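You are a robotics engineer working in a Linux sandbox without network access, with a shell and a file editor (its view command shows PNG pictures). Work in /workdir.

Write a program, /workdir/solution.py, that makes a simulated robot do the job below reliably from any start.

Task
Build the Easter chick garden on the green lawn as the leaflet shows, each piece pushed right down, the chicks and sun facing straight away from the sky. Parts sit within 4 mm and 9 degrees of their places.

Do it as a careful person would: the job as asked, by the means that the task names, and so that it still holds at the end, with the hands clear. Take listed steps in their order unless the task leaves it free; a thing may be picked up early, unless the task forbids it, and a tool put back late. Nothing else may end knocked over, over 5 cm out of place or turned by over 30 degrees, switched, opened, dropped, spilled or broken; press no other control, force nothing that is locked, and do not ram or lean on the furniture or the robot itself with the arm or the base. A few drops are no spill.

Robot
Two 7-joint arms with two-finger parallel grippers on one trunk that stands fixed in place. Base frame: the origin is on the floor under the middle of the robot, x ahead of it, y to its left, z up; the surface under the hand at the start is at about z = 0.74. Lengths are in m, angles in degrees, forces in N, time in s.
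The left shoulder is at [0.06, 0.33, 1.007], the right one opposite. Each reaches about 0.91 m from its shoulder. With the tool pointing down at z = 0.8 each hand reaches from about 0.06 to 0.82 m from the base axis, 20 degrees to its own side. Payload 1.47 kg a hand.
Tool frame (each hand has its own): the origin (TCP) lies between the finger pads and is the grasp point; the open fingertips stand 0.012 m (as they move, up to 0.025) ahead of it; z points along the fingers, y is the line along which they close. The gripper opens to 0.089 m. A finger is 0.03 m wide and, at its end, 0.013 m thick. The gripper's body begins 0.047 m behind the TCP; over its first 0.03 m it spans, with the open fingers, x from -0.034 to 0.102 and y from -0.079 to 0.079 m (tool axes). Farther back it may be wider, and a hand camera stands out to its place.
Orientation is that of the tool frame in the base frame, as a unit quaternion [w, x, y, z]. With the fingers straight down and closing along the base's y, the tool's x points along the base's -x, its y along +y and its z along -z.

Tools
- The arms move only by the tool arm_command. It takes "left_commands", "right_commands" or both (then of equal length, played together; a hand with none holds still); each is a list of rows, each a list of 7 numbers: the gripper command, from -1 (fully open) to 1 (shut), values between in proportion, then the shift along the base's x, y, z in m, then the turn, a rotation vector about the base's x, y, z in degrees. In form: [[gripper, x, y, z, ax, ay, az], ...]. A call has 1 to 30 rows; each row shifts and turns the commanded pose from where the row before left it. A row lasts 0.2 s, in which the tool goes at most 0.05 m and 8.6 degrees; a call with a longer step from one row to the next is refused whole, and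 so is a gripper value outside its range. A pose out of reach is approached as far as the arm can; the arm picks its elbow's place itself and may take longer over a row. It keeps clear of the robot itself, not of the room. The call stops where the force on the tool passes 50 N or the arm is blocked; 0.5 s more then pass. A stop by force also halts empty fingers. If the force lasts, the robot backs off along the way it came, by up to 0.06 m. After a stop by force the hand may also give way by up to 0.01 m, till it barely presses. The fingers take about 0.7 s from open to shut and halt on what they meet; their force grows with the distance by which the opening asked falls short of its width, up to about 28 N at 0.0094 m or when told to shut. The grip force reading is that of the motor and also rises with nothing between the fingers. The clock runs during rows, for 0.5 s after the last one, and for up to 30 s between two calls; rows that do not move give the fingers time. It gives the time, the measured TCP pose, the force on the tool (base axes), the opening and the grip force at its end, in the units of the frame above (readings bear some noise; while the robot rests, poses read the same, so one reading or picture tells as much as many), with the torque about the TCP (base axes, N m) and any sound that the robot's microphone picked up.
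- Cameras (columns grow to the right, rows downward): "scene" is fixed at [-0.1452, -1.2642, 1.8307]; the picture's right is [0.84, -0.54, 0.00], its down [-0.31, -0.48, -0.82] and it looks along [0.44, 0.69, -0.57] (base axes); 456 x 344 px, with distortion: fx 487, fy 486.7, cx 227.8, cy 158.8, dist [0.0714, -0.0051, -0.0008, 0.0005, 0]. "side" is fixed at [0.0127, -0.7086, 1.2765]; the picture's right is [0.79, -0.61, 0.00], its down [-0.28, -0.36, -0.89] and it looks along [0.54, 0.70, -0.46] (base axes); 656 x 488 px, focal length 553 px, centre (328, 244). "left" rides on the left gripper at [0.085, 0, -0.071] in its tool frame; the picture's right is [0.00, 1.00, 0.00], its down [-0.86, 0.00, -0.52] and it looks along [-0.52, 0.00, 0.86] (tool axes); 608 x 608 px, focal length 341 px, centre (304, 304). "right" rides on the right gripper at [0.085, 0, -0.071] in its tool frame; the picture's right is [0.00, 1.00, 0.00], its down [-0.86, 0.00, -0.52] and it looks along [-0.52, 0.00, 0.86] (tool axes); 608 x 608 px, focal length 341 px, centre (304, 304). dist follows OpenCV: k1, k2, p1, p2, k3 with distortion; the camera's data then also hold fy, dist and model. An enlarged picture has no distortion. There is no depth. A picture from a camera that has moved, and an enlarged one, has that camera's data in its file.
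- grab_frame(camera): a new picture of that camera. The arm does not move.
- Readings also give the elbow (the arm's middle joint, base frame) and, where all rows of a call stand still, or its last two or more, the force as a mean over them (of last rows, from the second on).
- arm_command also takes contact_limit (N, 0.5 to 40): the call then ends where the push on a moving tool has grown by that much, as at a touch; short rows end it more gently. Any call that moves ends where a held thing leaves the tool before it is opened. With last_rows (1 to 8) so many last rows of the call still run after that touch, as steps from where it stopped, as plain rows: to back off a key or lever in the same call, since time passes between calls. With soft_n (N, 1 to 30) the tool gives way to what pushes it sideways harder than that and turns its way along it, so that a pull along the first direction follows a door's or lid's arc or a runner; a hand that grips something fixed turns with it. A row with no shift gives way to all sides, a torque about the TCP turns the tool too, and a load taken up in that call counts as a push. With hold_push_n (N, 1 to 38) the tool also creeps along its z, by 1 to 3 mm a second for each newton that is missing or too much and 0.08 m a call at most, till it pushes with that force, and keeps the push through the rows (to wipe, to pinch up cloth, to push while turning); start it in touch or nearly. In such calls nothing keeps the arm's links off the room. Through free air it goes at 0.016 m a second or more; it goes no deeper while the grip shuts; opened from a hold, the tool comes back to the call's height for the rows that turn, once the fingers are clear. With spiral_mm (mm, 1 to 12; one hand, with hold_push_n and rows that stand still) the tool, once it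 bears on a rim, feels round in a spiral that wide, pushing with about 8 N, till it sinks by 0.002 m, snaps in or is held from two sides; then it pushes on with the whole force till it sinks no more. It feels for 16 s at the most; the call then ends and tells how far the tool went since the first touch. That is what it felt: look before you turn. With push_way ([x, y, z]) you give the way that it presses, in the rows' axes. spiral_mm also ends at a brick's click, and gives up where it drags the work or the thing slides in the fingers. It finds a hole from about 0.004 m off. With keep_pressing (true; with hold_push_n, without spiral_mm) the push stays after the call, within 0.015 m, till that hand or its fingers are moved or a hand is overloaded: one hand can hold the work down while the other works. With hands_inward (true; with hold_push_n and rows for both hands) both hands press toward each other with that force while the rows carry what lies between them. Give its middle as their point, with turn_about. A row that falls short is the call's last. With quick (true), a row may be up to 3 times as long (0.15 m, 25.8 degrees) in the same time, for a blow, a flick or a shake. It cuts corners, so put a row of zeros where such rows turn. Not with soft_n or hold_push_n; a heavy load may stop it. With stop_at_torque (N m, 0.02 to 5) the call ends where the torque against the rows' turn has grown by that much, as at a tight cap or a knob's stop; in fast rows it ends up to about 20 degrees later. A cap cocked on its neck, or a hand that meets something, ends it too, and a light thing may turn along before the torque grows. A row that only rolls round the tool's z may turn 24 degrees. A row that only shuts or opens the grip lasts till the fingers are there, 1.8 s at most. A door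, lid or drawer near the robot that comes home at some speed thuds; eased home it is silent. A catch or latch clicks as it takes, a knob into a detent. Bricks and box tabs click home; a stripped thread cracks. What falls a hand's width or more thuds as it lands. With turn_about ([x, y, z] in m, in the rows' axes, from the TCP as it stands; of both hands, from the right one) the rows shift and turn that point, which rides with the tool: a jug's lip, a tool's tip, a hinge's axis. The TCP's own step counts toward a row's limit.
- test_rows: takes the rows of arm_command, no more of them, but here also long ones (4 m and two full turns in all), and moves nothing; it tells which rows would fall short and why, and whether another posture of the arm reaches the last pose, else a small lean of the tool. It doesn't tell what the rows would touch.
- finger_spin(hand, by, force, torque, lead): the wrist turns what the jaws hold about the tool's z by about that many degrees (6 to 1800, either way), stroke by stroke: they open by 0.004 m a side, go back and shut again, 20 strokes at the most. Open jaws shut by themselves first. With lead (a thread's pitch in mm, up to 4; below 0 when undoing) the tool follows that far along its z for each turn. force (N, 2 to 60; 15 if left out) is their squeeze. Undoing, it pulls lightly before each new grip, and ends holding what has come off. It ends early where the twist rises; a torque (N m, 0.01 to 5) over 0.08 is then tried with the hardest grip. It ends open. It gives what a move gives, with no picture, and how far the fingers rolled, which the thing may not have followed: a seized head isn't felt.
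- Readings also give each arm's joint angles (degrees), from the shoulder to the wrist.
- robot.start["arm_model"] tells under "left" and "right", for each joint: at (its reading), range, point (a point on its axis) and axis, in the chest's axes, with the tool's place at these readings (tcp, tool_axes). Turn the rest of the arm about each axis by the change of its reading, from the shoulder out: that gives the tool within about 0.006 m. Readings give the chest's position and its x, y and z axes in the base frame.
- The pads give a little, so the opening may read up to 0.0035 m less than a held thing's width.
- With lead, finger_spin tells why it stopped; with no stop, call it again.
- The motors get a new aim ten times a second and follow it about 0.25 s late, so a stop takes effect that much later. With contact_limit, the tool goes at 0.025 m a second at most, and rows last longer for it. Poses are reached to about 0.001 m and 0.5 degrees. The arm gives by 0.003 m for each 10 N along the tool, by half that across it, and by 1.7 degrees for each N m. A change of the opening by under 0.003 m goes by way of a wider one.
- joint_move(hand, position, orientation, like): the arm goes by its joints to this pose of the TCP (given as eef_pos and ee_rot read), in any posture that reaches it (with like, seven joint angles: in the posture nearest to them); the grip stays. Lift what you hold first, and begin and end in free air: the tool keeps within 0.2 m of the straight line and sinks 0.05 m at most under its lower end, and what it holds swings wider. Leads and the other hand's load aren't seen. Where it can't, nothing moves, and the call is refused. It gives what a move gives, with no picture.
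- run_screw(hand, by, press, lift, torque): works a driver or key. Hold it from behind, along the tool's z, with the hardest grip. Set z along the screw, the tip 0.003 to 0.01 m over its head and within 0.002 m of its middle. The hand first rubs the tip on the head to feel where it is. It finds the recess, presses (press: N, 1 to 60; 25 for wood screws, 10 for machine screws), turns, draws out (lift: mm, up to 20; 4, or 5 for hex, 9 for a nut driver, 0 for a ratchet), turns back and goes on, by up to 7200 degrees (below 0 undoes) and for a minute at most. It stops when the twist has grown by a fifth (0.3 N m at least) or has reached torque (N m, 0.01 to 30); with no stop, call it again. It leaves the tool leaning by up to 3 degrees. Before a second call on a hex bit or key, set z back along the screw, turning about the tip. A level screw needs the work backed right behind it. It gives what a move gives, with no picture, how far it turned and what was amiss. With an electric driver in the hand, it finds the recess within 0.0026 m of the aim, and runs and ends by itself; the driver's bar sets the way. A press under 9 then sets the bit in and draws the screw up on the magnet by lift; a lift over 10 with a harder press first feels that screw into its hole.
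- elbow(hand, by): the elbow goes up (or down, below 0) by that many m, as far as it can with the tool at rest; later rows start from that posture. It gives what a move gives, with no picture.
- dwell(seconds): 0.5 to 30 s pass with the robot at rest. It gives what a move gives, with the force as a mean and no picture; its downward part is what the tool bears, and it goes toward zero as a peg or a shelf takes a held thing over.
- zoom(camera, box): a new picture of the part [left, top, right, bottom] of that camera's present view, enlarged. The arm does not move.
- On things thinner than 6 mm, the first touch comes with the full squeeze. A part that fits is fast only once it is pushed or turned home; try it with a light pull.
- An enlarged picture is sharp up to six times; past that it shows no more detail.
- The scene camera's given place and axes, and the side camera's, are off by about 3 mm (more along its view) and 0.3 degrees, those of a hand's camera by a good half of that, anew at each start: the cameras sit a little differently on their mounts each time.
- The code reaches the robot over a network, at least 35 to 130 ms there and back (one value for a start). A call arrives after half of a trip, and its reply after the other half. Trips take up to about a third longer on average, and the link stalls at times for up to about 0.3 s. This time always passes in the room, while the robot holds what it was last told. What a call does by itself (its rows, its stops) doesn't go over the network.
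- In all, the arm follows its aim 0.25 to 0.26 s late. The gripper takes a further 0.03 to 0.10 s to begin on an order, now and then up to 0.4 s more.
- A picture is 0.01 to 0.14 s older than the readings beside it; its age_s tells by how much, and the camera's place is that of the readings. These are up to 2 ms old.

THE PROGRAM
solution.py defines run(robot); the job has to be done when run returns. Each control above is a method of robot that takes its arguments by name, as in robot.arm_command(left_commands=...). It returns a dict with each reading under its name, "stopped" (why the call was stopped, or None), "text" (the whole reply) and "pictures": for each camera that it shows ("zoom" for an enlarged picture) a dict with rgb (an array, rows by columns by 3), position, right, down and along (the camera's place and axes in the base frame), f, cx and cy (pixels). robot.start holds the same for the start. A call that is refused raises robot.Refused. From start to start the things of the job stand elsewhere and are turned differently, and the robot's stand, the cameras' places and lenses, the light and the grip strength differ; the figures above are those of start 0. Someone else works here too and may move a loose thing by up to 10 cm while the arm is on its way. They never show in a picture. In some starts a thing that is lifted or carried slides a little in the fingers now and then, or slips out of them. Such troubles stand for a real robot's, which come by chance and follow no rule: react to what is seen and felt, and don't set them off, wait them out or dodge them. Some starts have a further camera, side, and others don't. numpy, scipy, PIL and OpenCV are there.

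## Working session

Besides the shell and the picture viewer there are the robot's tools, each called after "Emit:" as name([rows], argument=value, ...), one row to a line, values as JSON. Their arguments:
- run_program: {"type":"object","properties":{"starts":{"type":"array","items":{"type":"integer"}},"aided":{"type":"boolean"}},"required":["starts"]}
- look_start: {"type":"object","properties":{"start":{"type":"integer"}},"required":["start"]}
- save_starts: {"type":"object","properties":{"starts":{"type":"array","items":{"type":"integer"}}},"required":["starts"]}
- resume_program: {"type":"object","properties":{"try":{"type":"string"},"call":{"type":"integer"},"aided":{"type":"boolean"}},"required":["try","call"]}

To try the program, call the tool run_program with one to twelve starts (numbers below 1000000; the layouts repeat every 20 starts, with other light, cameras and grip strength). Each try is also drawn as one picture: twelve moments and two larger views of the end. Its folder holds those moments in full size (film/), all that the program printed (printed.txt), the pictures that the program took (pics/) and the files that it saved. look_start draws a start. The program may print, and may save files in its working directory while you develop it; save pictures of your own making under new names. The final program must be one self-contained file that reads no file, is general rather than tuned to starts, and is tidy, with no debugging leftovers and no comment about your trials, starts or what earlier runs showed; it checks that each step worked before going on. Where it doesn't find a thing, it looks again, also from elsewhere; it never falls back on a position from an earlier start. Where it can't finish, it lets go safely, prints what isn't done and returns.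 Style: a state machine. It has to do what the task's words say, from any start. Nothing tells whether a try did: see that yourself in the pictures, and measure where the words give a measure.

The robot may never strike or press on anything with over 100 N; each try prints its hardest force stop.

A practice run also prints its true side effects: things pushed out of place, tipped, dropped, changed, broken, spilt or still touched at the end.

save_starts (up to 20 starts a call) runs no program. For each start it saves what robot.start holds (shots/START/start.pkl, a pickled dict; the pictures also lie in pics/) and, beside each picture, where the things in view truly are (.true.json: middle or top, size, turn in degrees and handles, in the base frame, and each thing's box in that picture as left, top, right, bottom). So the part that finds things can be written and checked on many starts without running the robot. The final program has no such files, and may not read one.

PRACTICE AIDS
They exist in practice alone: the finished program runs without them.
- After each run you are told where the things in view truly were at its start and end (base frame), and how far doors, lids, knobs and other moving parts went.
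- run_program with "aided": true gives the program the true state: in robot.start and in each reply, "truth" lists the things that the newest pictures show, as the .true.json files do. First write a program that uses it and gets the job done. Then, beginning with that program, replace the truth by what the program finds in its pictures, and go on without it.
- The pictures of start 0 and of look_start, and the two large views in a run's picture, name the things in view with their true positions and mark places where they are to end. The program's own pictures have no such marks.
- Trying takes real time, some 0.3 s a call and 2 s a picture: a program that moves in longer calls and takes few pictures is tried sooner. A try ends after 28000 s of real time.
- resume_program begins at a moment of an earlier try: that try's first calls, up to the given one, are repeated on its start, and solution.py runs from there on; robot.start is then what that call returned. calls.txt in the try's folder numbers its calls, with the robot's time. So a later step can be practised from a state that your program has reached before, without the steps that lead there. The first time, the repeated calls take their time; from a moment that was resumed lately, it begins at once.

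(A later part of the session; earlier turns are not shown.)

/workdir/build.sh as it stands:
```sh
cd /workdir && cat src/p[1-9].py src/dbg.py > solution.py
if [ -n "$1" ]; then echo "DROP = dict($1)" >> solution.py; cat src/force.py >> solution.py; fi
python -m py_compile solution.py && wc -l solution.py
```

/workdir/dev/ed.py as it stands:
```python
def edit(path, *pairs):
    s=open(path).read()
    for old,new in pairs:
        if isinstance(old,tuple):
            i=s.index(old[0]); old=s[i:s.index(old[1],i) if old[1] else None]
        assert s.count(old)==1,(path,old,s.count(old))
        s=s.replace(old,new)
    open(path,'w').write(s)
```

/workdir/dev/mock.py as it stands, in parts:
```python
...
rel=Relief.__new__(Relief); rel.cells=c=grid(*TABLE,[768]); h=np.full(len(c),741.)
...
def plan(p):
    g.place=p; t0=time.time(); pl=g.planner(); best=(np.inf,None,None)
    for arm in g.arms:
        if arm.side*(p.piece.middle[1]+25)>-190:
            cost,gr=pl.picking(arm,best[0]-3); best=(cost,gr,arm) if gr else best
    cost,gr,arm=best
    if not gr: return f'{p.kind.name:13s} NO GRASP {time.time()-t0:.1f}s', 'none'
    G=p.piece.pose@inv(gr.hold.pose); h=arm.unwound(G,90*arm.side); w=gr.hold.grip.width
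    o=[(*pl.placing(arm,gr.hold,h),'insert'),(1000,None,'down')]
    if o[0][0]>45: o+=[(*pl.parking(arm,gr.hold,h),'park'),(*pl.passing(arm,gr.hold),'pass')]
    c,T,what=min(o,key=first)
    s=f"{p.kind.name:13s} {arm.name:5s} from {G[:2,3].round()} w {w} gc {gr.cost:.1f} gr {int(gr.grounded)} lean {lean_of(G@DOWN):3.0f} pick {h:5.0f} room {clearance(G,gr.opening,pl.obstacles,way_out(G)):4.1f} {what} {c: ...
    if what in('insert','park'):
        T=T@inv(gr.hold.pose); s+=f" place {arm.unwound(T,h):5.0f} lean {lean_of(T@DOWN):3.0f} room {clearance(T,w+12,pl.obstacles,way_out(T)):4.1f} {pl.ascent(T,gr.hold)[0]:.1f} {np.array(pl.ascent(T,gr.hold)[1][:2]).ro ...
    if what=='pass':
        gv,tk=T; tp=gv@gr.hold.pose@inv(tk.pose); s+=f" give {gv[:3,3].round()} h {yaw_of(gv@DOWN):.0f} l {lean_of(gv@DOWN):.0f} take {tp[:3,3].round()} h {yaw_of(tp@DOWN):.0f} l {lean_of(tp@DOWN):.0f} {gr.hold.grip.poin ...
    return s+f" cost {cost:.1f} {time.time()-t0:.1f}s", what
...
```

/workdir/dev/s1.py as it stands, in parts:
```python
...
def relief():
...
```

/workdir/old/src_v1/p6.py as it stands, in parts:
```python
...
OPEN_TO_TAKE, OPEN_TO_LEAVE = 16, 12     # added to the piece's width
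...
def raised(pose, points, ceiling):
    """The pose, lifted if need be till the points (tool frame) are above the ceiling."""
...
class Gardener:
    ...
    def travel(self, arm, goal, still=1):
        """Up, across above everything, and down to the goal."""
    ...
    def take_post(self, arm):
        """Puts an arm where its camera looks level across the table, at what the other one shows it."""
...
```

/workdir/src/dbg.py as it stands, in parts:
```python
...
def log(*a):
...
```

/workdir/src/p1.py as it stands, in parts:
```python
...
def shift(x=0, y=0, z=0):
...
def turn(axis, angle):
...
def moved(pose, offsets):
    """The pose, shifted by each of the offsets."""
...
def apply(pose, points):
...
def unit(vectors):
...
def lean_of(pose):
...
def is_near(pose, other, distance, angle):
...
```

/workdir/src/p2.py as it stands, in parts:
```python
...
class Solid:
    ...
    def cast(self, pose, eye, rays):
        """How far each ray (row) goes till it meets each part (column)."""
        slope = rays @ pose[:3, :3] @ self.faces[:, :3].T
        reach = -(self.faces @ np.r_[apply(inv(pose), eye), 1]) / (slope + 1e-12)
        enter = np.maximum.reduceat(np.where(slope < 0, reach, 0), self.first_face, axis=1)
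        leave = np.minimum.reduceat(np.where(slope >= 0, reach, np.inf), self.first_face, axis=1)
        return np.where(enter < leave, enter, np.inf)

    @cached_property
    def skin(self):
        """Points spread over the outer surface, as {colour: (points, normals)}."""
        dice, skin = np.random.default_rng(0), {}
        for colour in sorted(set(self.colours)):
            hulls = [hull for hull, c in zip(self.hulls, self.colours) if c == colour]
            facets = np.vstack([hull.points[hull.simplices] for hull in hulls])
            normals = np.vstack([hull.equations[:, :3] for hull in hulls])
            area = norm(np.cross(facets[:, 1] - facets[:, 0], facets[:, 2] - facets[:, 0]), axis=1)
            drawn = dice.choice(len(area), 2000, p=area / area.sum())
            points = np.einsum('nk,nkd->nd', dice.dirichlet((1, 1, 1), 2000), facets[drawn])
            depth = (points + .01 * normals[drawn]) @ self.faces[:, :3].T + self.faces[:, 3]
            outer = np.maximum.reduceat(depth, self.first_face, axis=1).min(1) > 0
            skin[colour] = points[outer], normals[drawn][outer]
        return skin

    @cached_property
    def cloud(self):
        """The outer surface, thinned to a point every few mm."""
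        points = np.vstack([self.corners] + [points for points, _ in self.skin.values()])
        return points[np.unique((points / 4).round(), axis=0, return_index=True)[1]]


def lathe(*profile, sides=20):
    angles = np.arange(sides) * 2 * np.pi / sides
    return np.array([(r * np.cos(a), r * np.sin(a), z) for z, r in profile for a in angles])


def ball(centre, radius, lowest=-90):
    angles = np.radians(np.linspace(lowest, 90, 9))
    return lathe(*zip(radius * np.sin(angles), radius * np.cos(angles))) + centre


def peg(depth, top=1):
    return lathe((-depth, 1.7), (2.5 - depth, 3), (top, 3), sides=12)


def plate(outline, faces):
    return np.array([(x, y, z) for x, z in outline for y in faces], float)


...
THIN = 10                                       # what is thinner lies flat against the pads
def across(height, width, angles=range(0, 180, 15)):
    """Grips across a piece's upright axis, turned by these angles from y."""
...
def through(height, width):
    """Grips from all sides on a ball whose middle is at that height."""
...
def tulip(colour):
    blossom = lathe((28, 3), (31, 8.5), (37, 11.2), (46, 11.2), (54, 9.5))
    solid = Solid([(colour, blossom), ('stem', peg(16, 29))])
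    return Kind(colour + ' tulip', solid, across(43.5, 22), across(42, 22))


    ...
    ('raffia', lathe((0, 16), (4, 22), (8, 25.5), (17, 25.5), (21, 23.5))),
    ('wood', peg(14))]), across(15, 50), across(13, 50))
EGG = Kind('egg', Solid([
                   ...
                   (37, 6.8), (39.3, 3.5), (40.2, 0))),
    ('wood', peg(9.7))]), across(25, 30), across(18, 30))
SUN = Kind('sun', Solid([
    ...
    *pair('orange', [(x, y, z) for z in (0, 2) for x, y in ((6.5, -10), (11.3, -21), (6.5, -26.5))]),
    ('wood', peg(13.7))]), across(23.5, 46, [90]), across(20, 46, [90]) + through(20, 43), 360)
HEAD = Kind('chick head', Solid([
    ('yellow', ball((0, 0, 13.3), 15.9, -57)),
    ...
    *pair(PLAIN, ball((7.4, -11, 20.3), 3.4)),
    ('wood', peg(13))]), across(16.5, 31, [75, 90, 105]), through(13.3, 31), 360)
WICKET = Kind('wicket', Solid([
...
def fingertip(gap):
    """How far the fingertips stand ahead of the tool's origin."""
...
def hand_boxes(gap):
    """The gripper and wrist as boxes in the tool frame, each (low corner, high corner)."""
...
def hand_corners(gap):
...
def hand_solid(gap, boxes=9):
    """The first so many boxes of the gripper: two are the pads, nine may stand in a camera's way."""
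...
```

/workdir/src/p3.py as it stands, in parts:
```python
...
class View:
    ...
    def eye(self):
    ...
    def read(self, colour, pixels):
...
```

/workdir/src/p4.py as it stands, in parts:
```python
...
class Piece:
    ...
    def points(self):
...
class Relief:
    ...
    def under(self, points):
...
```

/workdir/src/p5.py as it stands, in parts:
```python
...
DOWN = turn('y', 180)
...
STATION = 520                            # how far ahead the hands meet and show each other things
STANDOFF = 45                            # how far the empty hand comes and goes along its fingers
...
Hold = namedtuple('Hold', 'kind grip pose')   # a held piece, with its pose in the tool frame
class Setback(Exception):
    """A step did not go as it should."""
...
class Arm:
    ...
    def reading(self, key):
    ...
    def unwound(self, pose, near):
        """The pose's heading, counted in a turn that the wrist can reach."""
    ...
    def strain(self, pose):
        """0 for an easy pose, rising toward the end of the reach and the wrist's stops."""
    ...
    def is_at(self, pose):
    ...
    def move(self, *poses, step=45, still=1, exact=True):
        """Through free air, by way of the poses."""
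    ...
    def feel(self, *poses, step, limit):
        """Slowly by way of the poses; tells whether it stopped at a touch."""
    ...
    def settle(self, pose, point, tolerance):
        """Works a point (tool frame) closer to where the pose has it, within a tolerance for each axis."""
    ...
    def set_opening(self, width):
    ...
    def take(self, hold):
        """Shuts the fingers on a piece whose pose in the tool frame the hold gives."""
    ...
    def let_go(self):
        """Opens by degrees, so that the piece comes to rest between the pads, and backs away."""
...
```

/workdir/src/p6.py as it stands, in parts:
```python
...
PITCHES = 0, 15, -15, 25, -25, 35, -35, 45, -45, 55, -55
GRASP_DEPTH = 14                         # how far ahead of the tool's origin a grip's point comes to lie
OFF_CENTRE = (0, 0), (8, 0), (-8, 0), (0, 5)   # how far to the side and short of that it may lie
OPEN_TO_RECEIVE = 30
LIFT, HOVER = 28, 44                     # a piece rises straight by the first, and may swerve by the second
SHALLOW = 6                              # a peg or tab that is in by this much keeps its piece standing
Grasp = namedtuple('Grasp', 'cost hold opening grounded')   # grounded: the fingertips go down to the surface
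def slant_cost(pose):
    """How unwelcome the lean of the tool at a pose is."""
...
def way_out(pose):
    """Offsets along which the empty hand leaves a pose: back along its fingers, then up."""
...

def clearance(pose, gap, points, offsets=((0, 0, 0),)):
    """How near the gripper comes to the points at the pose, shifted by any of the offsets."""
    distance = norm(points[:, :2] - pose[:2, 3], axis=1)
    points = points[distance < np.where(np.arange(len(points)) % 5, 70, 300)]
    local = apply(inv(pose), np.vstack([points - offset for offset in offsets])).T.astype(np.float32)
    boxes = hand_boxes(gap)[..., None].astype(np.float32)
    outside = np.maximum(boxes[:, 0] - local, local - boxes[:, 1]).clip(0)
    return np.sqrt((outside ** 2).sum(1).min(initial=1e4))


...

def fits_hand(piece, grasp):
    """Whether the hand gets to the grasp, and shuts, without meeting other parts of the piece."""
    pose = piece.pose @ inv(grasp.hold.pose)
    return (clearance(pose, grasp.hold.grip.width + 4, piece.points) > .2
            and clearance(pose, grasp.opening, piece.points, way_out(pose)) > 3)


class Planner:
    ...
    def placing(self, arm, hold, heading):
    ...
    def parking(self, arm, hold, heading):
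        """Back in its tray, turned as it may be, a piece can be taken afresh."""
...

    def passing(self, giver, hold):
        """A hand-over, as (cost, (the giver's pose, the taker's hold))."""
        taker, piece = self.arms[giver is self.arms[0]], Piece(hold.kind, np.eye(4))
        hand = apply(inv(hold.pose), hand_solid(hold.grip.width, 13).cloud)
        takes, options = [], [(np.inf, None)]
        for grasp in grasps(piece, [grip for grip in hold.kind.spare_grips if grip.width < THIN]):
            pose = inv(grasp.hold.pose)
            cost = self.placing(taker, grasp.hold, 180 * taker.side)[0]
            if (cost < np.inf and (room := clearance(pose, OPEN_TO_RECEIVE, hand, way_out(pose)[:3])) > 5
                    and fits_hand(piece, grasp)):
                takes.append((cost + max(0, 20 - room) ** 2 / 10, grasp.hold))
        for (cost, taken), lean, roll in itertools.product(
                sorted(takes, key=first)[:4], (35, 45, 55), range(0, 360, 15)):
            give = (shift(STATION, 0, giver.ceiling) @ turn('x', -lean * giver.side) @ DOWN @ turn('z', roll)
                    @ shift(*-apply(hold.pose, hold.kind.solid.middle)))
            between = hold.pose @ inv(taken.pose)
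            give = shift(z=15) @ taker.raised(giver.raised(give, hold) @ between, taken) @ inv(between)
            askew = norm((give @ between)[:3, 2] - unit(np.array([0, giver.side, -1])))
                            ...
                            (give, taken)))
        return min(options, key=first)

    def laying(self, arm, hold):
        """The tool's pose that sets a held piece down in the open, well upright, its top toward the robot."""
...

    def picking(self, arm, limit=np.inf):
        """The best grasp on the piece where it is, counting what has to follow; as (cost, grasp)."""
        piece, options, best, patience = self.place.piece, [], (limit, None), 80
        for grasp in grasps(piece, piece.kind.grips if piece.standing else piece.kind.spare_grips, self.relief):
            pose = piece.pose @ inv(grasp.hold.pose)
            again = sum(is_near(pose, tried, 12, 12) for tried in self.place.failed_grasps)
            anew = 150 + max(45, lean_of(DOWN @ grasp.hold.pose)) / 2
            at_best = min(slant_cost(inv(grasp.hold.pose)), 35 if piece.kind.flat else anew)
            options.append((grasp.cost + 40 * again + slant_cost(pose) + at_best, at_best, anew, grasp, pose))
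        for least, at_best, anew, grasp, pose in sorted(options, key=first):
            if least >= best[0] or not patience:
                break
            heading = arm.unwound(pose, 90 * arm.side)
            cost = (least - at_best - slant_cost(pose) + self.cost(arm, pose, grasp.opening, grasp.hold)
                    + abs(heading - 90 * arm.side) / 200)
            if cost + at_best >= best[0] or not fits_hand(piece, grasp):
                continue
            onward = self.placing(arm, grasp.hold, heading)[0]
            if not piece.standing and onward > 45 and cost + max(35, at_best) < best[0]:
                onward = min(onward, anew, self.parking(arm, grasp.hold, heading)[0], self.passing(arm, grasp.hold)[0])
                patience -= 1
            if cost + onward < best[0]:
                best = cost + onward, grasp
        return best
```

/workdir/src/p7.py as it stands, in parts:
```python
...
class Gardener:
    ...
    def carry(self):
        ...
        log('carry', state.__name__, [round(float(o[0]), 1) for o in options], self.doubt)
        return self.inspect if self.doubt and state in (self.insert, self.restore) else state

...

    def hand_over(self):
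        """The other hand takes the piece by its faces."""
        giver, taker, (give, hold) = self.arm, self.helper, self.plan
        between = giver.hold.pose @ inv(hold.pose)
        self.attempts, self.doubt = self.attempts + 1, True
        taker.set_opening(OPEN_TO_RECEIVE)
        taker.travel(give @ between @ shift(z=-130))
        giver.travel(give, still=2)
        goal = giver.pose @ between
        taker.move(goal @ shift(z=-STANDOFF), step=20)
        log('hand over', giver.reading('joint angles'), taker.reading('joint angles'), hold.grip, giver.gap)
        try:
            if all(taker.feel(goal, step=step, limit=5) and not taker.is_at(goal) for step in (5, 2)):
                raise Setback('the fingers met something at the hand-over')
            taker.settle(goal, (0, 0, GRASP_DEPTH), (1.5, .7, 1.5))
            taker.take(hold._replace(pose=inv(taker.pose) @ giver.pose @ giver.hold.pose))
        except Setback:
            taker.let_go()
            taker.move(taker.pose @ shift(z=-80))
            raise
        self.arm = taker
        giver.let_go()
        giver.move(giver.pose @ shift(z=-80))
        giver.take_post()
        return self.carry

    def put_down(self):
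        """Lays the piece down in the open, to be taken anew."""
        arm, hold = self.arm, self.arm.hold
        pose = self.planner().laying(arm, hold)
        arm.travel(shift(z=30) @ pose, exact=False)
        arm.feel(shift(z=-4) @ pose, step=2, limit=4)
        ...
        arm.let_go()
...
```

```bash
cd /workdir && sed -i 's/failed_grasps/tried_grasps/g' src/p6.py src/p7.py && sh build.sh && cd dev && (timeout 560 python m3.py 1 2 > /tmp/m1.txt & timeout 560 python m3.py 2 2 > /tmp/m2.txt; wait); cat /tmp/m1.txt /tmp/m2.txt | awk '{print}' | sed -E 's/from \[[^]]*\] //; s/ pick +-?[0-9]+//; s/ place .* cost/ cost/; s/ give .* cost/ cost/' | cut -c1-125
```

```text
1792 solution.py
lean 180 nest          left  w 50 gc 7.1 gr 1 lean  35 room 25.8 down 1000.0 cost 243.2 6.5s
lean  42 nest          right w 50 gc 0.5 gr 0 lean  35 room 92.1 insert 1.4 cost 4.1 3.6s
lean 105 egg           left  w 30 gc 5.0 gr 0 lean   6 room 24.1 down 1000.0 cost 208.2 1.4s
lean 105 egg           left  w 30 gc 5.0 gr 0 lean   6 room 21.6 down 1000.0 cost 207.9 1.5s
lean  93 sun           left  w 6 gc 8.1 gr 1 lean  35 room 29.5 insert 13.8 cost 52.6 0.6s
lean  93 sun           left  w 6 gc 6.2 gr 1 lean  25 room 18.1 pass 38.9 cost 71.8 4.1s
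lean  90 sky           NO GRASP 0.0s
lean  90 sky           NO GRASP 0.0s
lean  81 red tulip     right w 22 gc 6.6 gr 1 lean  29 room  6.3 insert 10.3 cost 59.3 1.1s
lean  81 red tulip     NO GRASP 3.0s
lean  81 purple tulip  left  w 22 gc 12.1 gr 1 lean  55 room  4.6 insert 6.5 cost 75.9 7.9s
lean  81 purple tulip  right w 22 gc 4.3 gr 1 lean  25 room  5.9 insert 20.5 cost 80.8 1.9s
lean  81 pink tulip    NO GRASP 1.1s
lean  81 pink tulip    right w 22 gc 6.1 gr 1 lean  28 room  0.6 insert 14.6 cost 110.3 1.7s
lean  81 purple tulip  left  w 22 gc 6.1 gr 1 lean  27 room 29.0 insert 10.5 cost 43.6 1.6s
lean 180 purple tulip  left  w 22 gc 5.0 gr 0 lean   0 room 43.1 down 1000.0 cost 245.0 24.8s
lean  81 red tulip     left  w 22 gc 5.2 gr 1 lean  35 room 50.7 insert 6.9 cost 39.6 3.3s
lean  81 red tulip     left  w 22 gc 6.1 gr 1 lean  35 room 57.1 insert 6.9 cost 40.6 3.7s
lean  57 chick body    right w 43 gc 2.8 gr 0 lean  19 room 24.9 park 78.8 cost 91.7 31.9s
lean  57 chick body    left  w 43 gc 3.6 gr 1 lean  50 room  5.5 park 73.6 cost 126.9 34.7s
lean 131 chick body    left  w 43 gc 2.8 gr 0 lean  16 room 11.2 down 1000.0 cost 213.3 23.8s
lean 131 chick body    left  w 43 gc 0.2 gr 0 lean  25 room 12.5 down 1000.0 cost 209.4 20.3s
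lean  90 chick body    right w 43 gc 7.1 gr 0 lean  46 room 36.7 park 51.3 cost 75.7 9.5s
lean  57 chick body    left  w 43 gc 2.8 gr 0 lean  46 room 10.0 insert 43.2 cost 55.3 51.6s
lean 134 chick head    right w 31 gc 2.8 gr 0 lean  45 room 25.5 down 1000.0 cost 206.4 3.5s
lean 152 chick head    right w 31 gc 2.8 gr 0 lean  45 room 20.5 down 1000.0 cost 221.0 7.9s
lean 134 chick head    right w 31 gc 2.8 gr 0 lean  55 room 100.0 down 1000.0 cost 211.1 4.9s
lean 171 chick head    right w 31 gc 2.8 gr 0 lean  55 room 61.6 down 1000.0 cost 230.0 10.7s
lean 152 chick head    right w 31 gc 5.2 gr 0 lean  15 room 40.6 down 1000.0 cost 225.3 8.8s
lean 171 chick head    right w 31 gc 0.0 gr 0 lean   1 room 44.8 down 1000.0 cost 235.9 13.1s
lean  90 wicket        left  w 46 gc 18.0 gr 1 lean   0 room 14.3 pass 45.8 cost 84.5 4.8s
lean  90 wicket        left  w 46 gc 18.0 gr 1 lean   0 room 16.6 pass 44.2 cost 83.1 4.3s
lean  90 fence panel   left  w 71 gc 18.0 gr 1 lean   0 room 14.4 pass 38.8 cost 61.5 7.7s
lean  90 fence panel   left  w 71 gc 19.0 gr 1 lean   0 room  9.5 pass 38.3 cost 67.1 3.6s
lean  90 fence panel   left  w 71 gc 19.0 gr 1 lean   0 room 33.5 pass 37.3 cost 61.2 13.3s
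lean  90 fence panel   left  w 71 gc 18.1 gr 1 lean   0 room 14.4 pass 39.3 cost 61.8 10.4s
lean  90 fence panel   left  w 71 gc 19.1 gr 1 lean   0 room 22.3 pass 38.9 cost 62.9 9.9s
lean  90 fence panel   left  w 71 gc 19.0 gr 1 lean   0 room 40.5 pass 38.9 cost 63.3 7.3s
lean  90 fence panel   left  w 71 gc 18.1 gr 1 lean   0 room 59.3 pass 35.9 cost 58.8 9.1s
lean  90 fence panel   left  w 71 gc 18.0 gr 1 lean   0 room 44.9 pass 35.9 cost 59.1 7.4s
Counter({'down': 12, 'pass': 11, 'insert': 10, 'none': 4, 'park': 3})
lean  42 nest          left  w 50 gc 0.5 gr 0 lean  35 room 35.0 insert 3.1 cost 6.2 3.4s
lean 180 nest          left  w 50 gc 7.1 gr 1 lean  35 room 54.0 down 1000.0 cost 243.2 6.9s
lean 105 egg           left  w 30 gc 17.6 gr 1 lean  48 room  7.7 park 66.0 cost 142.4 1.1s
lean 105 egg           left  w 30 gc 5.0 gr 0 lean   6 room 30.2 down 1000.0 cost 208.2 1.3s
lean  93 sun           left  w 6 gc 8.1 gr 1 lean  35 room 22.5 insert 14.6 cost 55.3 0.8s
lean  93 sun           left  w 6 gc 2.8 gr 1 lean   0 room 46.2 pass 40.2 cost 78.0 4.0s
lean  90 sky           NO GRASP 0.0s
lean  90 sky           NO GRASP 0.0s
lean  81 red tulip     left  w 22 gc 5.4 gr 1 lean  45 room 16.8 insert 5.1 cost 40.4 3.7s
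lean  81 red tulip     left  w 22 gc 20.1 gr 1 lean  35 room  3.1 down 1000.0 cost 292.9 7.8s
lean 180 purple tulip  right w 22 gc 5.0 gr 0 lean   0 room 14.0 down 1000.0 cost 245.4 11.5s
lean  81 purple tulip  right w 22 gc 3.7 gr 1 lean  25 room  3.8 insert 20.3 cost 79.5 3.2s
lean  81 pink tulip    right w 22 gc 15.9 gr 1 lean  45 room  5.7 insert 10.7 cost 73.9 11.1s
lean  81 pink tulip    NO GRASP 1.2s
lean  81 purple tulip  left  w 22 gc 6.1 gr 1 lean  35 room 55.6 insert 5.0 cost 38.9 2.7s
lean  81 purple tulip  NO GRASP 1.9s
lean  81 red tulip     right w 22 gc 2.8 gr 1 lean  12 room  1.0 down 1000.0 cost 285.7 2.9s
lean  81 red tulip     right w 22 gc 4.3 gr 1 lean  35 room 29.2 insert 4.8 cost 36.4 2.0s
lean  57 chick body    left  w 43 gc 7.1 gr 0 lean  29 room  9.2 park 50.3 cost 68.0 36.4s
lean 110 chick body    right w 43 gc 7.1 gr 0 lean  23 room  9.7 down 1000.0 cost 208.3 38.5s
lean 131 chick body    left  w 43 gc 7.1 gr 0 lean  45 room 13.7 down 1000.0 cost 218.5 26.3s
lean 110 chick body    right w 43 gc 7.1 gr 0 lean  55 room 11.5 park 58.5 cost 102.7 4.8s
lean  57 chick body    right w 43 gc 2.8 gr 0 lean  28 room  9.1 park 74.2 cost 85.3 67.6s
lean  90 chick body    left  w 43 gc 7.1 gr 0 lean  38 room  6.1 down 1000.0 cost 251.2 77.9s
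lean 115 chick head    NO GRASP 52.9s
lean 152 chick head    right w 31 gc 2.8 gr 0 lean  55 room  8.0 down 1000.0 cost 253.8 48.5s
lean 152 chick head    right w 31 gc 2.8 gr 0 lean  55 room 86.7 down 1000.0 cost 222.9 7.5s
lean 152 chick head    right w 31 gc 1.3 gr 1 lean  22 room 11.1 down 1000.0 cost 221.9 7.5s
lean 152 chick head    right w 31 gc 3.6 gr 1 lean  56 room  8.9 down 1000.0 cost 263.3 58.7s
lean  97 chick head    right w 31 gc 0.0 gr 0 lean   1 room 95.9 down 1000.0 cost 199.5 3.6s
lean  90 wicket        left  w 46 gc 18.0 gr 1 lean   0 room 18.9 pass 45.8 cost 84.4 5.0s
lean  90 wicket        left  w 46 gc 18.0 gr 1 lean   0 room 38.4 pass 44.2 cost 83.4 3.4s
lean  90 fence panel   left  w 71 gc 18.0 gr 1 lean   0 room 17.1 pass 38.8 cost 61.1 14.3s
lean  90 fence panel   left  w 71 gc 22.9 gr 1 lean  55 room 15.0 pass 44.0 cost 91.1 6.0s
lean  90 fence panel   left  w 71 gc 19.0 gr 1 lean   0 room 29.4 pass 37.3 cost 61.6 14.1s
```

```bash
cd /workdir && python - <<'EOF'
exec(open('dev/ed.py').read())
edit('src/p2.py',
("across(43.5, 22), across(42, 22))","across(43.5, 22), across(42, 22) + across(10, 6))"),
("across(15, 50), across(13, 50))","across(15, 50), across(13, 50) + across(-9, 6))"),
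("across(25, 30), across(18, 30))","across(25, 30), across(18, 30) + across(10, 30))"),
("across(20, 46, [90]) + through(20, 43), 360)","\n    across(20, 46, [90]) + through(20, 43) + across(-9, 6), 360)"),
("across(16.5, 31, [75, 90, 105]), through(13.3, 31), 360)","across(16.5, 31, [75, 90, 105]), through(13.3, 31) + across(-9, 6), 360)"),
("across(23.5, 46, [90]), \n","across(23.5, 46, [90]),\n"))
edit('src/p6.py',
("OPEN_TO_RECEIVE = 30\n",""),
(("def clearance(","def fits_hand"),'''def clearances(poses, gap, points):
    """For each pose of the gripper, how near it comes to the points."""
    local = (inv(poses)[:, :3] @ np.c_[points, np.ones(len(points))].T).astype(np.float32)
    nearest = np.full(len(poses), 1e4)
    for low, high in hand_boxes(gap)[..., None].astype(np.float32):
        outside = np.maximum(low - local, local - high).clip(0)
        nearest = np.minimum(nearest, (outside ** 2).sum(1).min(1, initial=1e4))
    return np.sqrt(nearest)


def thinned(points, middle):
    """The points near the middle, and some of those that only the wrist could meet."""
    return points[norm(points - middle, axis=1) < np.where(np.arange(len(points)) % 5, 85, 350)]


def clearance(pose, gap, points, offsets=((0, 0, 0),)):
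    """How near the gripper comes to the points at the pose, shifted by any of the offsets."""
    return clearances(moved(pose, offsets), gap, thinned(points, pose[:3, 3])).min()


def grasps(piece, grips, relief=None):
    """The ways to close on a piece that leave the pads enough of it above the ground."""
    in_seat = relief and piece.standing
    for grip, sign in itertools.product(grips, (1, -1)):
        point, axis = apply(piece.pose, grip.point), piece.pose[:3, :3] @ grip.axis
        if abs(axis[2]) > (.85 if piece.kind.flat else .5):
            continue
        by_edges = piece.kind.flat and grip.width > THIN
        closing = sign * (unit(axis * (1, 1, 0)) if by_edges else axis)
        ahead = unit(closing * closing[2] - (0, 0, 1))
        frame = shift(*point)
        frame[:3, :3] = np.c_[np.cross(closing, ahead), closing, ahead]
        for pitch, (aside, short) in itertools.product(PITCHES, OFF_CENTRE[:1 if in_seat else None]):
            pose = frame @ turn('y', pitch) @ shift(aside, 0, -GRASP_DEPTH - short)
            pads = apply(pose, hand_corners(grip.width)[:16])
            rise = max(0, (relief.under(pads) - pads[:, 2]).max()) if relief else 0
            pose = shift(z=rise) @ pose
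            x, _, z = apply(inv(pose), point + np.outer((-.5, .5), axis) * grip.width).T
            bite = min(fingertip(grip.width) - z.max(), 16 - abs(x).max(), 11)
            scoops = by_edges and abs(axis[2]) > .35 and fingertip(grip.width) - z.min() > 4 and abs(x).max() < 16
            if bite > .5 or scoops:
                yield Grasp((11 - max(bite, -7)) ** 2 / 5 + abs(aside) / 8,
                            Hold(piece.kind, grip, inv(pose) @ piece.pose),
                            grip.width + (10 if relief and not in_seat else 16), rise > 0)


'''),
("            and clearance(pose, grasp.opening, piece.points, way_out(pose)) > 3)",
 "            and clearance(pose, grasp.opening, piece.points, way_out(pose)) > 2)"),
(("    def passing(","    def laying("),'''    @cached_property
    def takes(self):
        """The grasps with which a hand may receive the piece, and the hand's poses in the piece's frame."""
        kind = self.place.kind
        piece = Piece(kind, np.eye(4))
        grips = [grip for grip in kind.spare_grips if grip.width < THIN] if kind.flat else kind.grips[::2]
        takes = [grasp for grasp in grasps(piece, grips) if fits_hand(piece, grasp)]
        takes.sort(key=lambda grasp: grasp.cost + slant_cost(inv(grasp.hold.pose)))
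        return takes, inv([grasp.hold.pose for grasp in takes])

    def passing(self, giver, hold):
        """A hand-over, as (cost, (the giver's pose, the taker's grasp))."""
        taker, (takes, poses) = self.arms[giver is self.arms[0]], self.takes
        hand = np.vstack([hand_solid(hold.grip.width + extra, 13).cloud for extra in (0, OPEN_TO_LEAVE)])
        hand = thinned(apply(inv(hold.pose), hand), takes[0].hold.grip.point)
        rooms = np.full(len(takes), 20.)
        for gap, back, every in ((takes[0].hold.grip.width, 0, 7), (takes[0].hold.grip.width, 0, 1),
                                 (takes[0].opening, 0, 1), (takes[0].opening, STANDOFF / 2, 1)):
            left = rooms > 2.5
            rooms[left] = np.minimum(rooms[left], clearances(poses[left] @ shift(z=-back), gap, hand[::every]))
        ranked, options = [], [(np.inf, None)]
        for cost, grasp in sorted(((grasp.cost + (20 - room) ** 2 / 12, grasp)
                                   for grasp, room in zip(takes, rooms) if room > 2.5), key=first):
            onward = self.placing(taker, grasp.hold, 180 * taker.side)[0]
            if onward == np.inf:
                onward = self.parking(taker, grasp.hold, 180 * taker.side)[0]
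            ranked += [(cost + onward, grasp)] * (onward < np.inf)
            if len(ranked) == 12:
                break
        for cost, grasp in sorted(ranked, key=first)[:3]:
            options += [(35 + cost + effort, (give, grasp)) for effort, give in self.meetings(giver, hold, taker, grasp.hold)]
        return min(options, key=first)

    def meetings(self, giver, hold, taker, taken):
        """Poses of the giver at which the hands lean toward each other about alike, each as (cost, pose)."""
        between = hold.pose @ inv(taken.pose)
        roll = np.degrees(np.arctan2(between[0, 2], between[1, 2]))
        for more, off in itertools.product((0, 15, -15), (0, 20, -20, 40, -40)):
            give = (turn('x', -giver.side * (lean_of(between) / 2 + more)) @ DOWN
                    @ turn('z', roll + off + 180 * (giver.side < 0)))
            give = shift(STATION, 0, giver.ceiling) @ give @ shift(*-apply(hold.pose, hold.kind.solid.middle))
            give = shift(z=15) @ taker.raised(giver.raised(give, hold) @ between, taken) @ inv(between)
            again = sum(is_near(give, tried, 40, 25) for tried in self.place.tried_grasps)
            yield (lean_of(between) / 30 + (more ** 2 + off ** 2) / 200 + 40 * again + giver.strain(give)
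                   + taker.strain(give @ between) + taker.strain(give @ between @ shift(z=-100))), give

'''),
(("    def picking(self",None),'''    def picking(self, arm, limit=np.inf):
        """The best grasp on the piece where it is, counting what has to follow; as (cost, grasp)."""
        piece, options, best, patience = self.place.piece, [], (limit, None), 15
        for grasp in grasps(piece, piece.kind.grips if piece.standing else piece.kind.spare_grips, self.relief):
            pose = piece.pose @ inv(grasp.hold.pose)
            cost = grasp.cost + 40 * sum(is_near(pose, tried, 12, 12) for tried in self.place.tried_grasps)
            at_best = min(slant_cost(inv(grasp.hold.pose)), 35)
            options.append((cost + slant_cost(pose) + at_best, cost, at_best, grasp, pose))
        for least, cost, at_best, grasp, pose in sorted(options, key=first):
            if least >= best[0] or not patience:
                break
            if not fits_hand(piece, grasp):
                continue
            heading = arm.unwound(pose, 90 * arm.side)
            cost += self.cost(arm, pose, grasp.opening, grasp.hold) + abs(heading - 90 * arm.side) / 200
            if cost + at_best >= best[0]:
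                continue
            onward = self.placing(arm, grasp.hold, heading)[0]
            if not piece.standing and onward > 45 and cost + 35 < best[0]:
                onward = min(onward, self.parking(arm, grasp.hold, heading)[0], self.passing(arm, grasp.hold)[0],
                             200 + max(45, lean_of(DOWN @ grasp.hold.pose)) / 2)
                patience -= best[0] < 200
            if cost + onward < best[0]:
                best = cost + onward, grasp
        return best


'''))
edit('src/p7.py',
("        return self.inspect if self.doubt and state in (self.insert, self.restore) else state","        return self.inspect if self.doubt and state != self.put_down else state"),
(("    def hand_over(self)","    def put_down"),'''    def hand_over(self):
        """The other hand takes the piece in a grasp that suits its place."""
        giver, taker, (give, grasp) = self.arm, self.helper, self.plan
        between = giver.hold.pose @ inv(grasp.hold.pose)
        self.attempts, self.doubt = self.attempts + 1, True
        self.place.tried_grasps.append(give)
        taker.set_opening(grasp.opening)
        taker.travel(give @ between @ shift(z=-130))
        giver.travel(give, still=2)
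        log('hand over', giver.reading('joint angles'), taker.reading('joint angles'), grasp.hold.grip, giver.gap, lean_of(between))
        goal = taker.lawn @ inv(giver.lawn) @ giver.pose @ between
        try:
            taker.move(goal @ shift(z=-STANDOFF), step=20)
            taker.settle(goal @ shift(z=-STANDOFF), (0, 0, GRASP_DEPTH), (1, 1, 3))
            if all(taker.feel(goal, step=step, limit=5) and not taker.is_at(goal) for step in (5, 2)):
                raise Setback('the fingers met something at the hand-over')
            taker.settle(goal, (0, 0, GRASP_DEPTH), (1, .7, 1.5))
            log('  at', (inv(goal) @ taker.pose)[:3, 3], taker.link.readings['text'][-200:].replace('\\n', ' '))
            taker.take(grasp.hold._replace(pose=inv(taker.pose) @ goal @ grasp.hold.pose))
        except Setback:
            taker.let_go()
            taker.move(taker.pose @ shift(z=-80), exact=False)
            raise
        self.arm = taker
        giver.let_go()
        giver.move(giver.pose @ shift(z=-80), exact=False)
        giver.take_post()
        return self.carry

'''))
edit('dev/mock.py',("gv,tk=T;","gv,tk=T; tk=tk.hold;"))
EOF
sh build.sh && cd dev && cat > m4.py <<'EOF'
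from mock import *
rng=np.random.default_rng(0)
def lay(i,tilt,roll,xy):
    p=g.places[i]; old=p.piece.pose; T=turn('z',rng.uniform(0,360))@turn('x',tilt)@turn('z',roll); s=p.kind.solid
    T=shift(*xy-apply(T,s.middle)[:2])@T; pts=apply(T,s.cloud); p.piece.pose=shift(z=(rel.under(pts)-pts[:,2]).max())@T
    print(tilt,plan(p)[0],flush=True); p.piece.pose=old
cases=[(0,180,0),(1,105,0),(1,80,0),(4,81,0),(9,131,0),(9,90,90),(9,50,90),(12,150,30),(12,110,0),(12,57,80),(15,90,0),(16,90,0),(2,93,0)]
for c in cases[int(sys.argv[1])::2]: lay(*c,np.array([520,-60.]))
EOF
(timeout 500 python m4.py 0 > /tmp/m1.txt 2>&1 & timeout 500 python m4.py 1 > /tmp/m2.txt 2>&1; wait); cat /tmp/m1.txt /tmp/m2.txt | sed -E 's/from \[[^]]*\] //' | cut -c1-250
```

```text
1831 solution.py
Traceback (most recent call last):
  File "/workdir/dev/m4.py", line 8, in <module>
    for c in cases[int(sys.argv[1])::2]: lay(*c,np.array([520,-60.]))
                                         ~~~^^^^^^^^^^^^^^^^^^^^^^^^^
  File "/workdir/dev/m4.py", line 6, in lay
    print(tilt,plan(p)[0],flush=True); p.piece.pose=old
               ~~~~^^^
  File "/workdir/dev/mock.py", line 24, in plan
    cost,gr=pl.picking(arm,best[0]-3); best=(cost,gr,arm) if gr else best
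            ~~~~~~~~~~^^^^^^^^^^^^^^^
  File "/workdir/solution.py", line 1320, in picking
    onward = min(onward, self.parking(arm, grasp.hold, heading)[0], self.passing(arm, grasp.hold)[0],
                                                                    ~~~~~~~~~~~~^^^^^^^^^^^^^^^^^
  File "/workdir/solution.py", line 1267, in passing
    ranked += [(cost + onward, grasp)] * (onward < np.inf)
              ~~~~~~~~~~~~~~~~~~~~~~~~~^~~~~~~~~~~~~~~~~~~
TypeError: can't multiply sequence by non-int of type 'numpy.bool'
Traceback (most recent call last):
  File "/workdir/dev/m4.py", line 8, in <module>
    for c in cases[int(sys.argv[1])::2]: lay(*c,np.array([520,-60.]))
                                         ~~~^^^^^^^^^^^^^^^^^^^^^^^^^
  File "/workdir/dev/m4.py", line 6, in lay
    print(tilt,plan(p)[0],flush=True); p.piece.pose=old
               ~~~~^^^
  File "/workdir/dev/mock.py", line 24, in plan
    cost,gr=pl.picking(arm,best[0]-3); best=(cost,gr,arm) if gr else best
            ~~~~~~~~~~^^^^^^^^^^^^^^^
  File "/workdir/solution.py", line 1320, in picking
    onward = min(onward, self.parking(arm, grasp.hold, heading)[0], self.passing(arm, grasp.hold)[0],
                                                                    ~~~~~~~~~~~~^^^^^^^^^^^^^^^^^
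  File "/workdir/solution.py", line 1267, in passing
    ranked += [(cost + onward, grasp)] * (onward < np.inf)
              ~~~~~~~~~~~~~~~~~~~~~~~~~^~~~~~~~~~~~~~~~~~~
TypeError: can't multiply sequence by non-int of type 'numpy.bool'
```

```bash
cd /workdir && python - <<'EOF'
exec(open('dev/ed.py').read())
edit('src/p6.py',("            ranked += [(cost + onward, grasp)] * (onward < np.inf)\n","            if onward < np.inf:\n                ranked.append((cost + onward, grasp))\n"))
EOF
sh build.sh && cd dev && (timeout 500 python m4.py 0 > /tmp/m1.txt 2>&1 & timeout 500 python m4.py 1 > /tmp/m2.txt 2>&1; wait); cat /tmp/m1.txt /tmp/m2.txt | sed -E 's/from \[[^]]*\] //' | cut -c1-250
```

```text
1832 solution.py
180 nest          left  w 50 gc 1.8 gr 1 lean   0 pick    19 room 100.0 pass 45.9 give [ 520.    6. 1051.] h 90 l 90 take [ 520.  -25. 1051.] h 180 l 90 (0, 0, 13) (0, 0, 15) cost 64.0 8.0s
80 egg           right w 30 gc 5.0 gr 0 lean  25 pick  -173 room 100.0 insert 9.8 place  -180 lean  55 room 100.0 100.0 [0 0] cost 25.2 3.6s
131 chick body    left  w 6 gc 5.0 gr 0 lean  45 pick   105 room 97.4 pass 41.8 give [ 520.   43. 1043.] h 90 l 88 take [ 520.  -22. 1044.] h -90 l 88 (0, 0, -9) (0, 0, 23.5) cost 51.2 8.9s
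50 chick body    right w 43 gc 2.8 gr 0 lean  25 pick   -97 room 100.0 park 50.9 place   -95 lean  27 room  9.5 21.8 [0 0] cost 55.3 5.1s
110 chick head    left  w 31 gc 1.4 gr 1 lean  55 pick    23 room 81.5 park 137.9 place    95 lean  55 room  0.0 6.4 [0 0] cost 178.0 3.6s
90 wicket        left  w 46 gc 18.0 gr 1 lean   0 pick    59 room 100.0 pass 42.3 give [510.  26. 977.] h 125 l 45 take [535. -25. 996.] h -180 l 45 (0, 0, 2) (0, 0, 45) cost 80.8 2.6s
93 sun           right w 6 gc 7.6 gr 1 lean  35 pick   -52 room 100.0 insert 14.0 place  -180 lean  58 room 48.2 59.3 [0 0] cost 49.0 1.7s
105 egg           right w 30 gc 2.8 gr 0 lean  45 pick   -41 room 100.0 insert 14.8 place  -120 lean  60 room 14.2 26.3 [0 0] cost 37.9 5.9s
81 red tulip     right w 22 gc 6.5 gr 1 lean  29 pick  -167 room 94.6 insert 10.2 place  -165 lean  56 room 68.1 80.3 [0 0] cost 45.9 3.2s
90 chick body    left  w 43 gc 0.2 gr 0 lean  15 pick    78 room 100.0 pass 69.8 give [520.   7. 980.] h 47 l 51 take [512. -18. 981.] h -170 l 51 (0, 0, 20) (0, 0, 23.5) cost 71.0 5.6s
150 chick head    left  w 31 gc 3.9 gr 1 lean  28 pick   183 room 100.0 pass 79.8 give [ 509.   11. 1018.] h 150 l 71 take [ 517.  -27. 1024.] h 142 l 71 (0, 0, 13.3) (0, 0, 16.5) cost 113.8 13.7s
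57 chick head    right w 31 gc 5.2 gr 0 lean   9 pick   -65 room 100.0 insert 7.2 place  -168 lean  48 room 100.0 100.0 [0 0] cost 13.0 7.5s
90 fence panel   left  w 71 gc 18.0 gr 1 lean   0 pick   149 room 100.0 pass 39.5 give [481.  12. 979.] h -180 l 45 take [559. -27. 994.] h -180 l 45 (-39.2, 0, 19.5) (39, 0, 43.5) cost 62.1 3.9s
```

```bash
cd /workdir && ls && cat build.sh && wc -l src/*.py && ls runs | tail -20
```

```text
__pycache__
an1.py
an2.py
an3.py
an4.py
best4.pkl
build.sh
dev
lib0.py
lib1.py
mont.py
old
pics
pp.sh
runs
shots
solution.py
src
start0
sv.py
sv2.py
v
cd /workdir && cat src/p[1-9].py src/dbg.py > solution.py
if [ -n "$1" ]; then echo "DROP = dict($1)" >> solution.py; cat src/force.py >> solution.py; fi
python -m py_compile solution.py && wc -l solution.py
   49 src/dbg.py
   18 src/force.py
  108 src/p1.py
  219 src/p2.py
  317 src/p3.py
  167 src/p4.py
  286 src/p5.py
  231 src/p6.py
  455 src/p7.py
 1850 total
011_start24
011_start25
012_start26
012_start27
013_start28
013_start29
013_start30
013_start31
013_start32
013_start33
013_start34
013_start35
013_start36
013_start37
013_start38
013_start39
014_start40
014_start41
015_start40
015_start41
```

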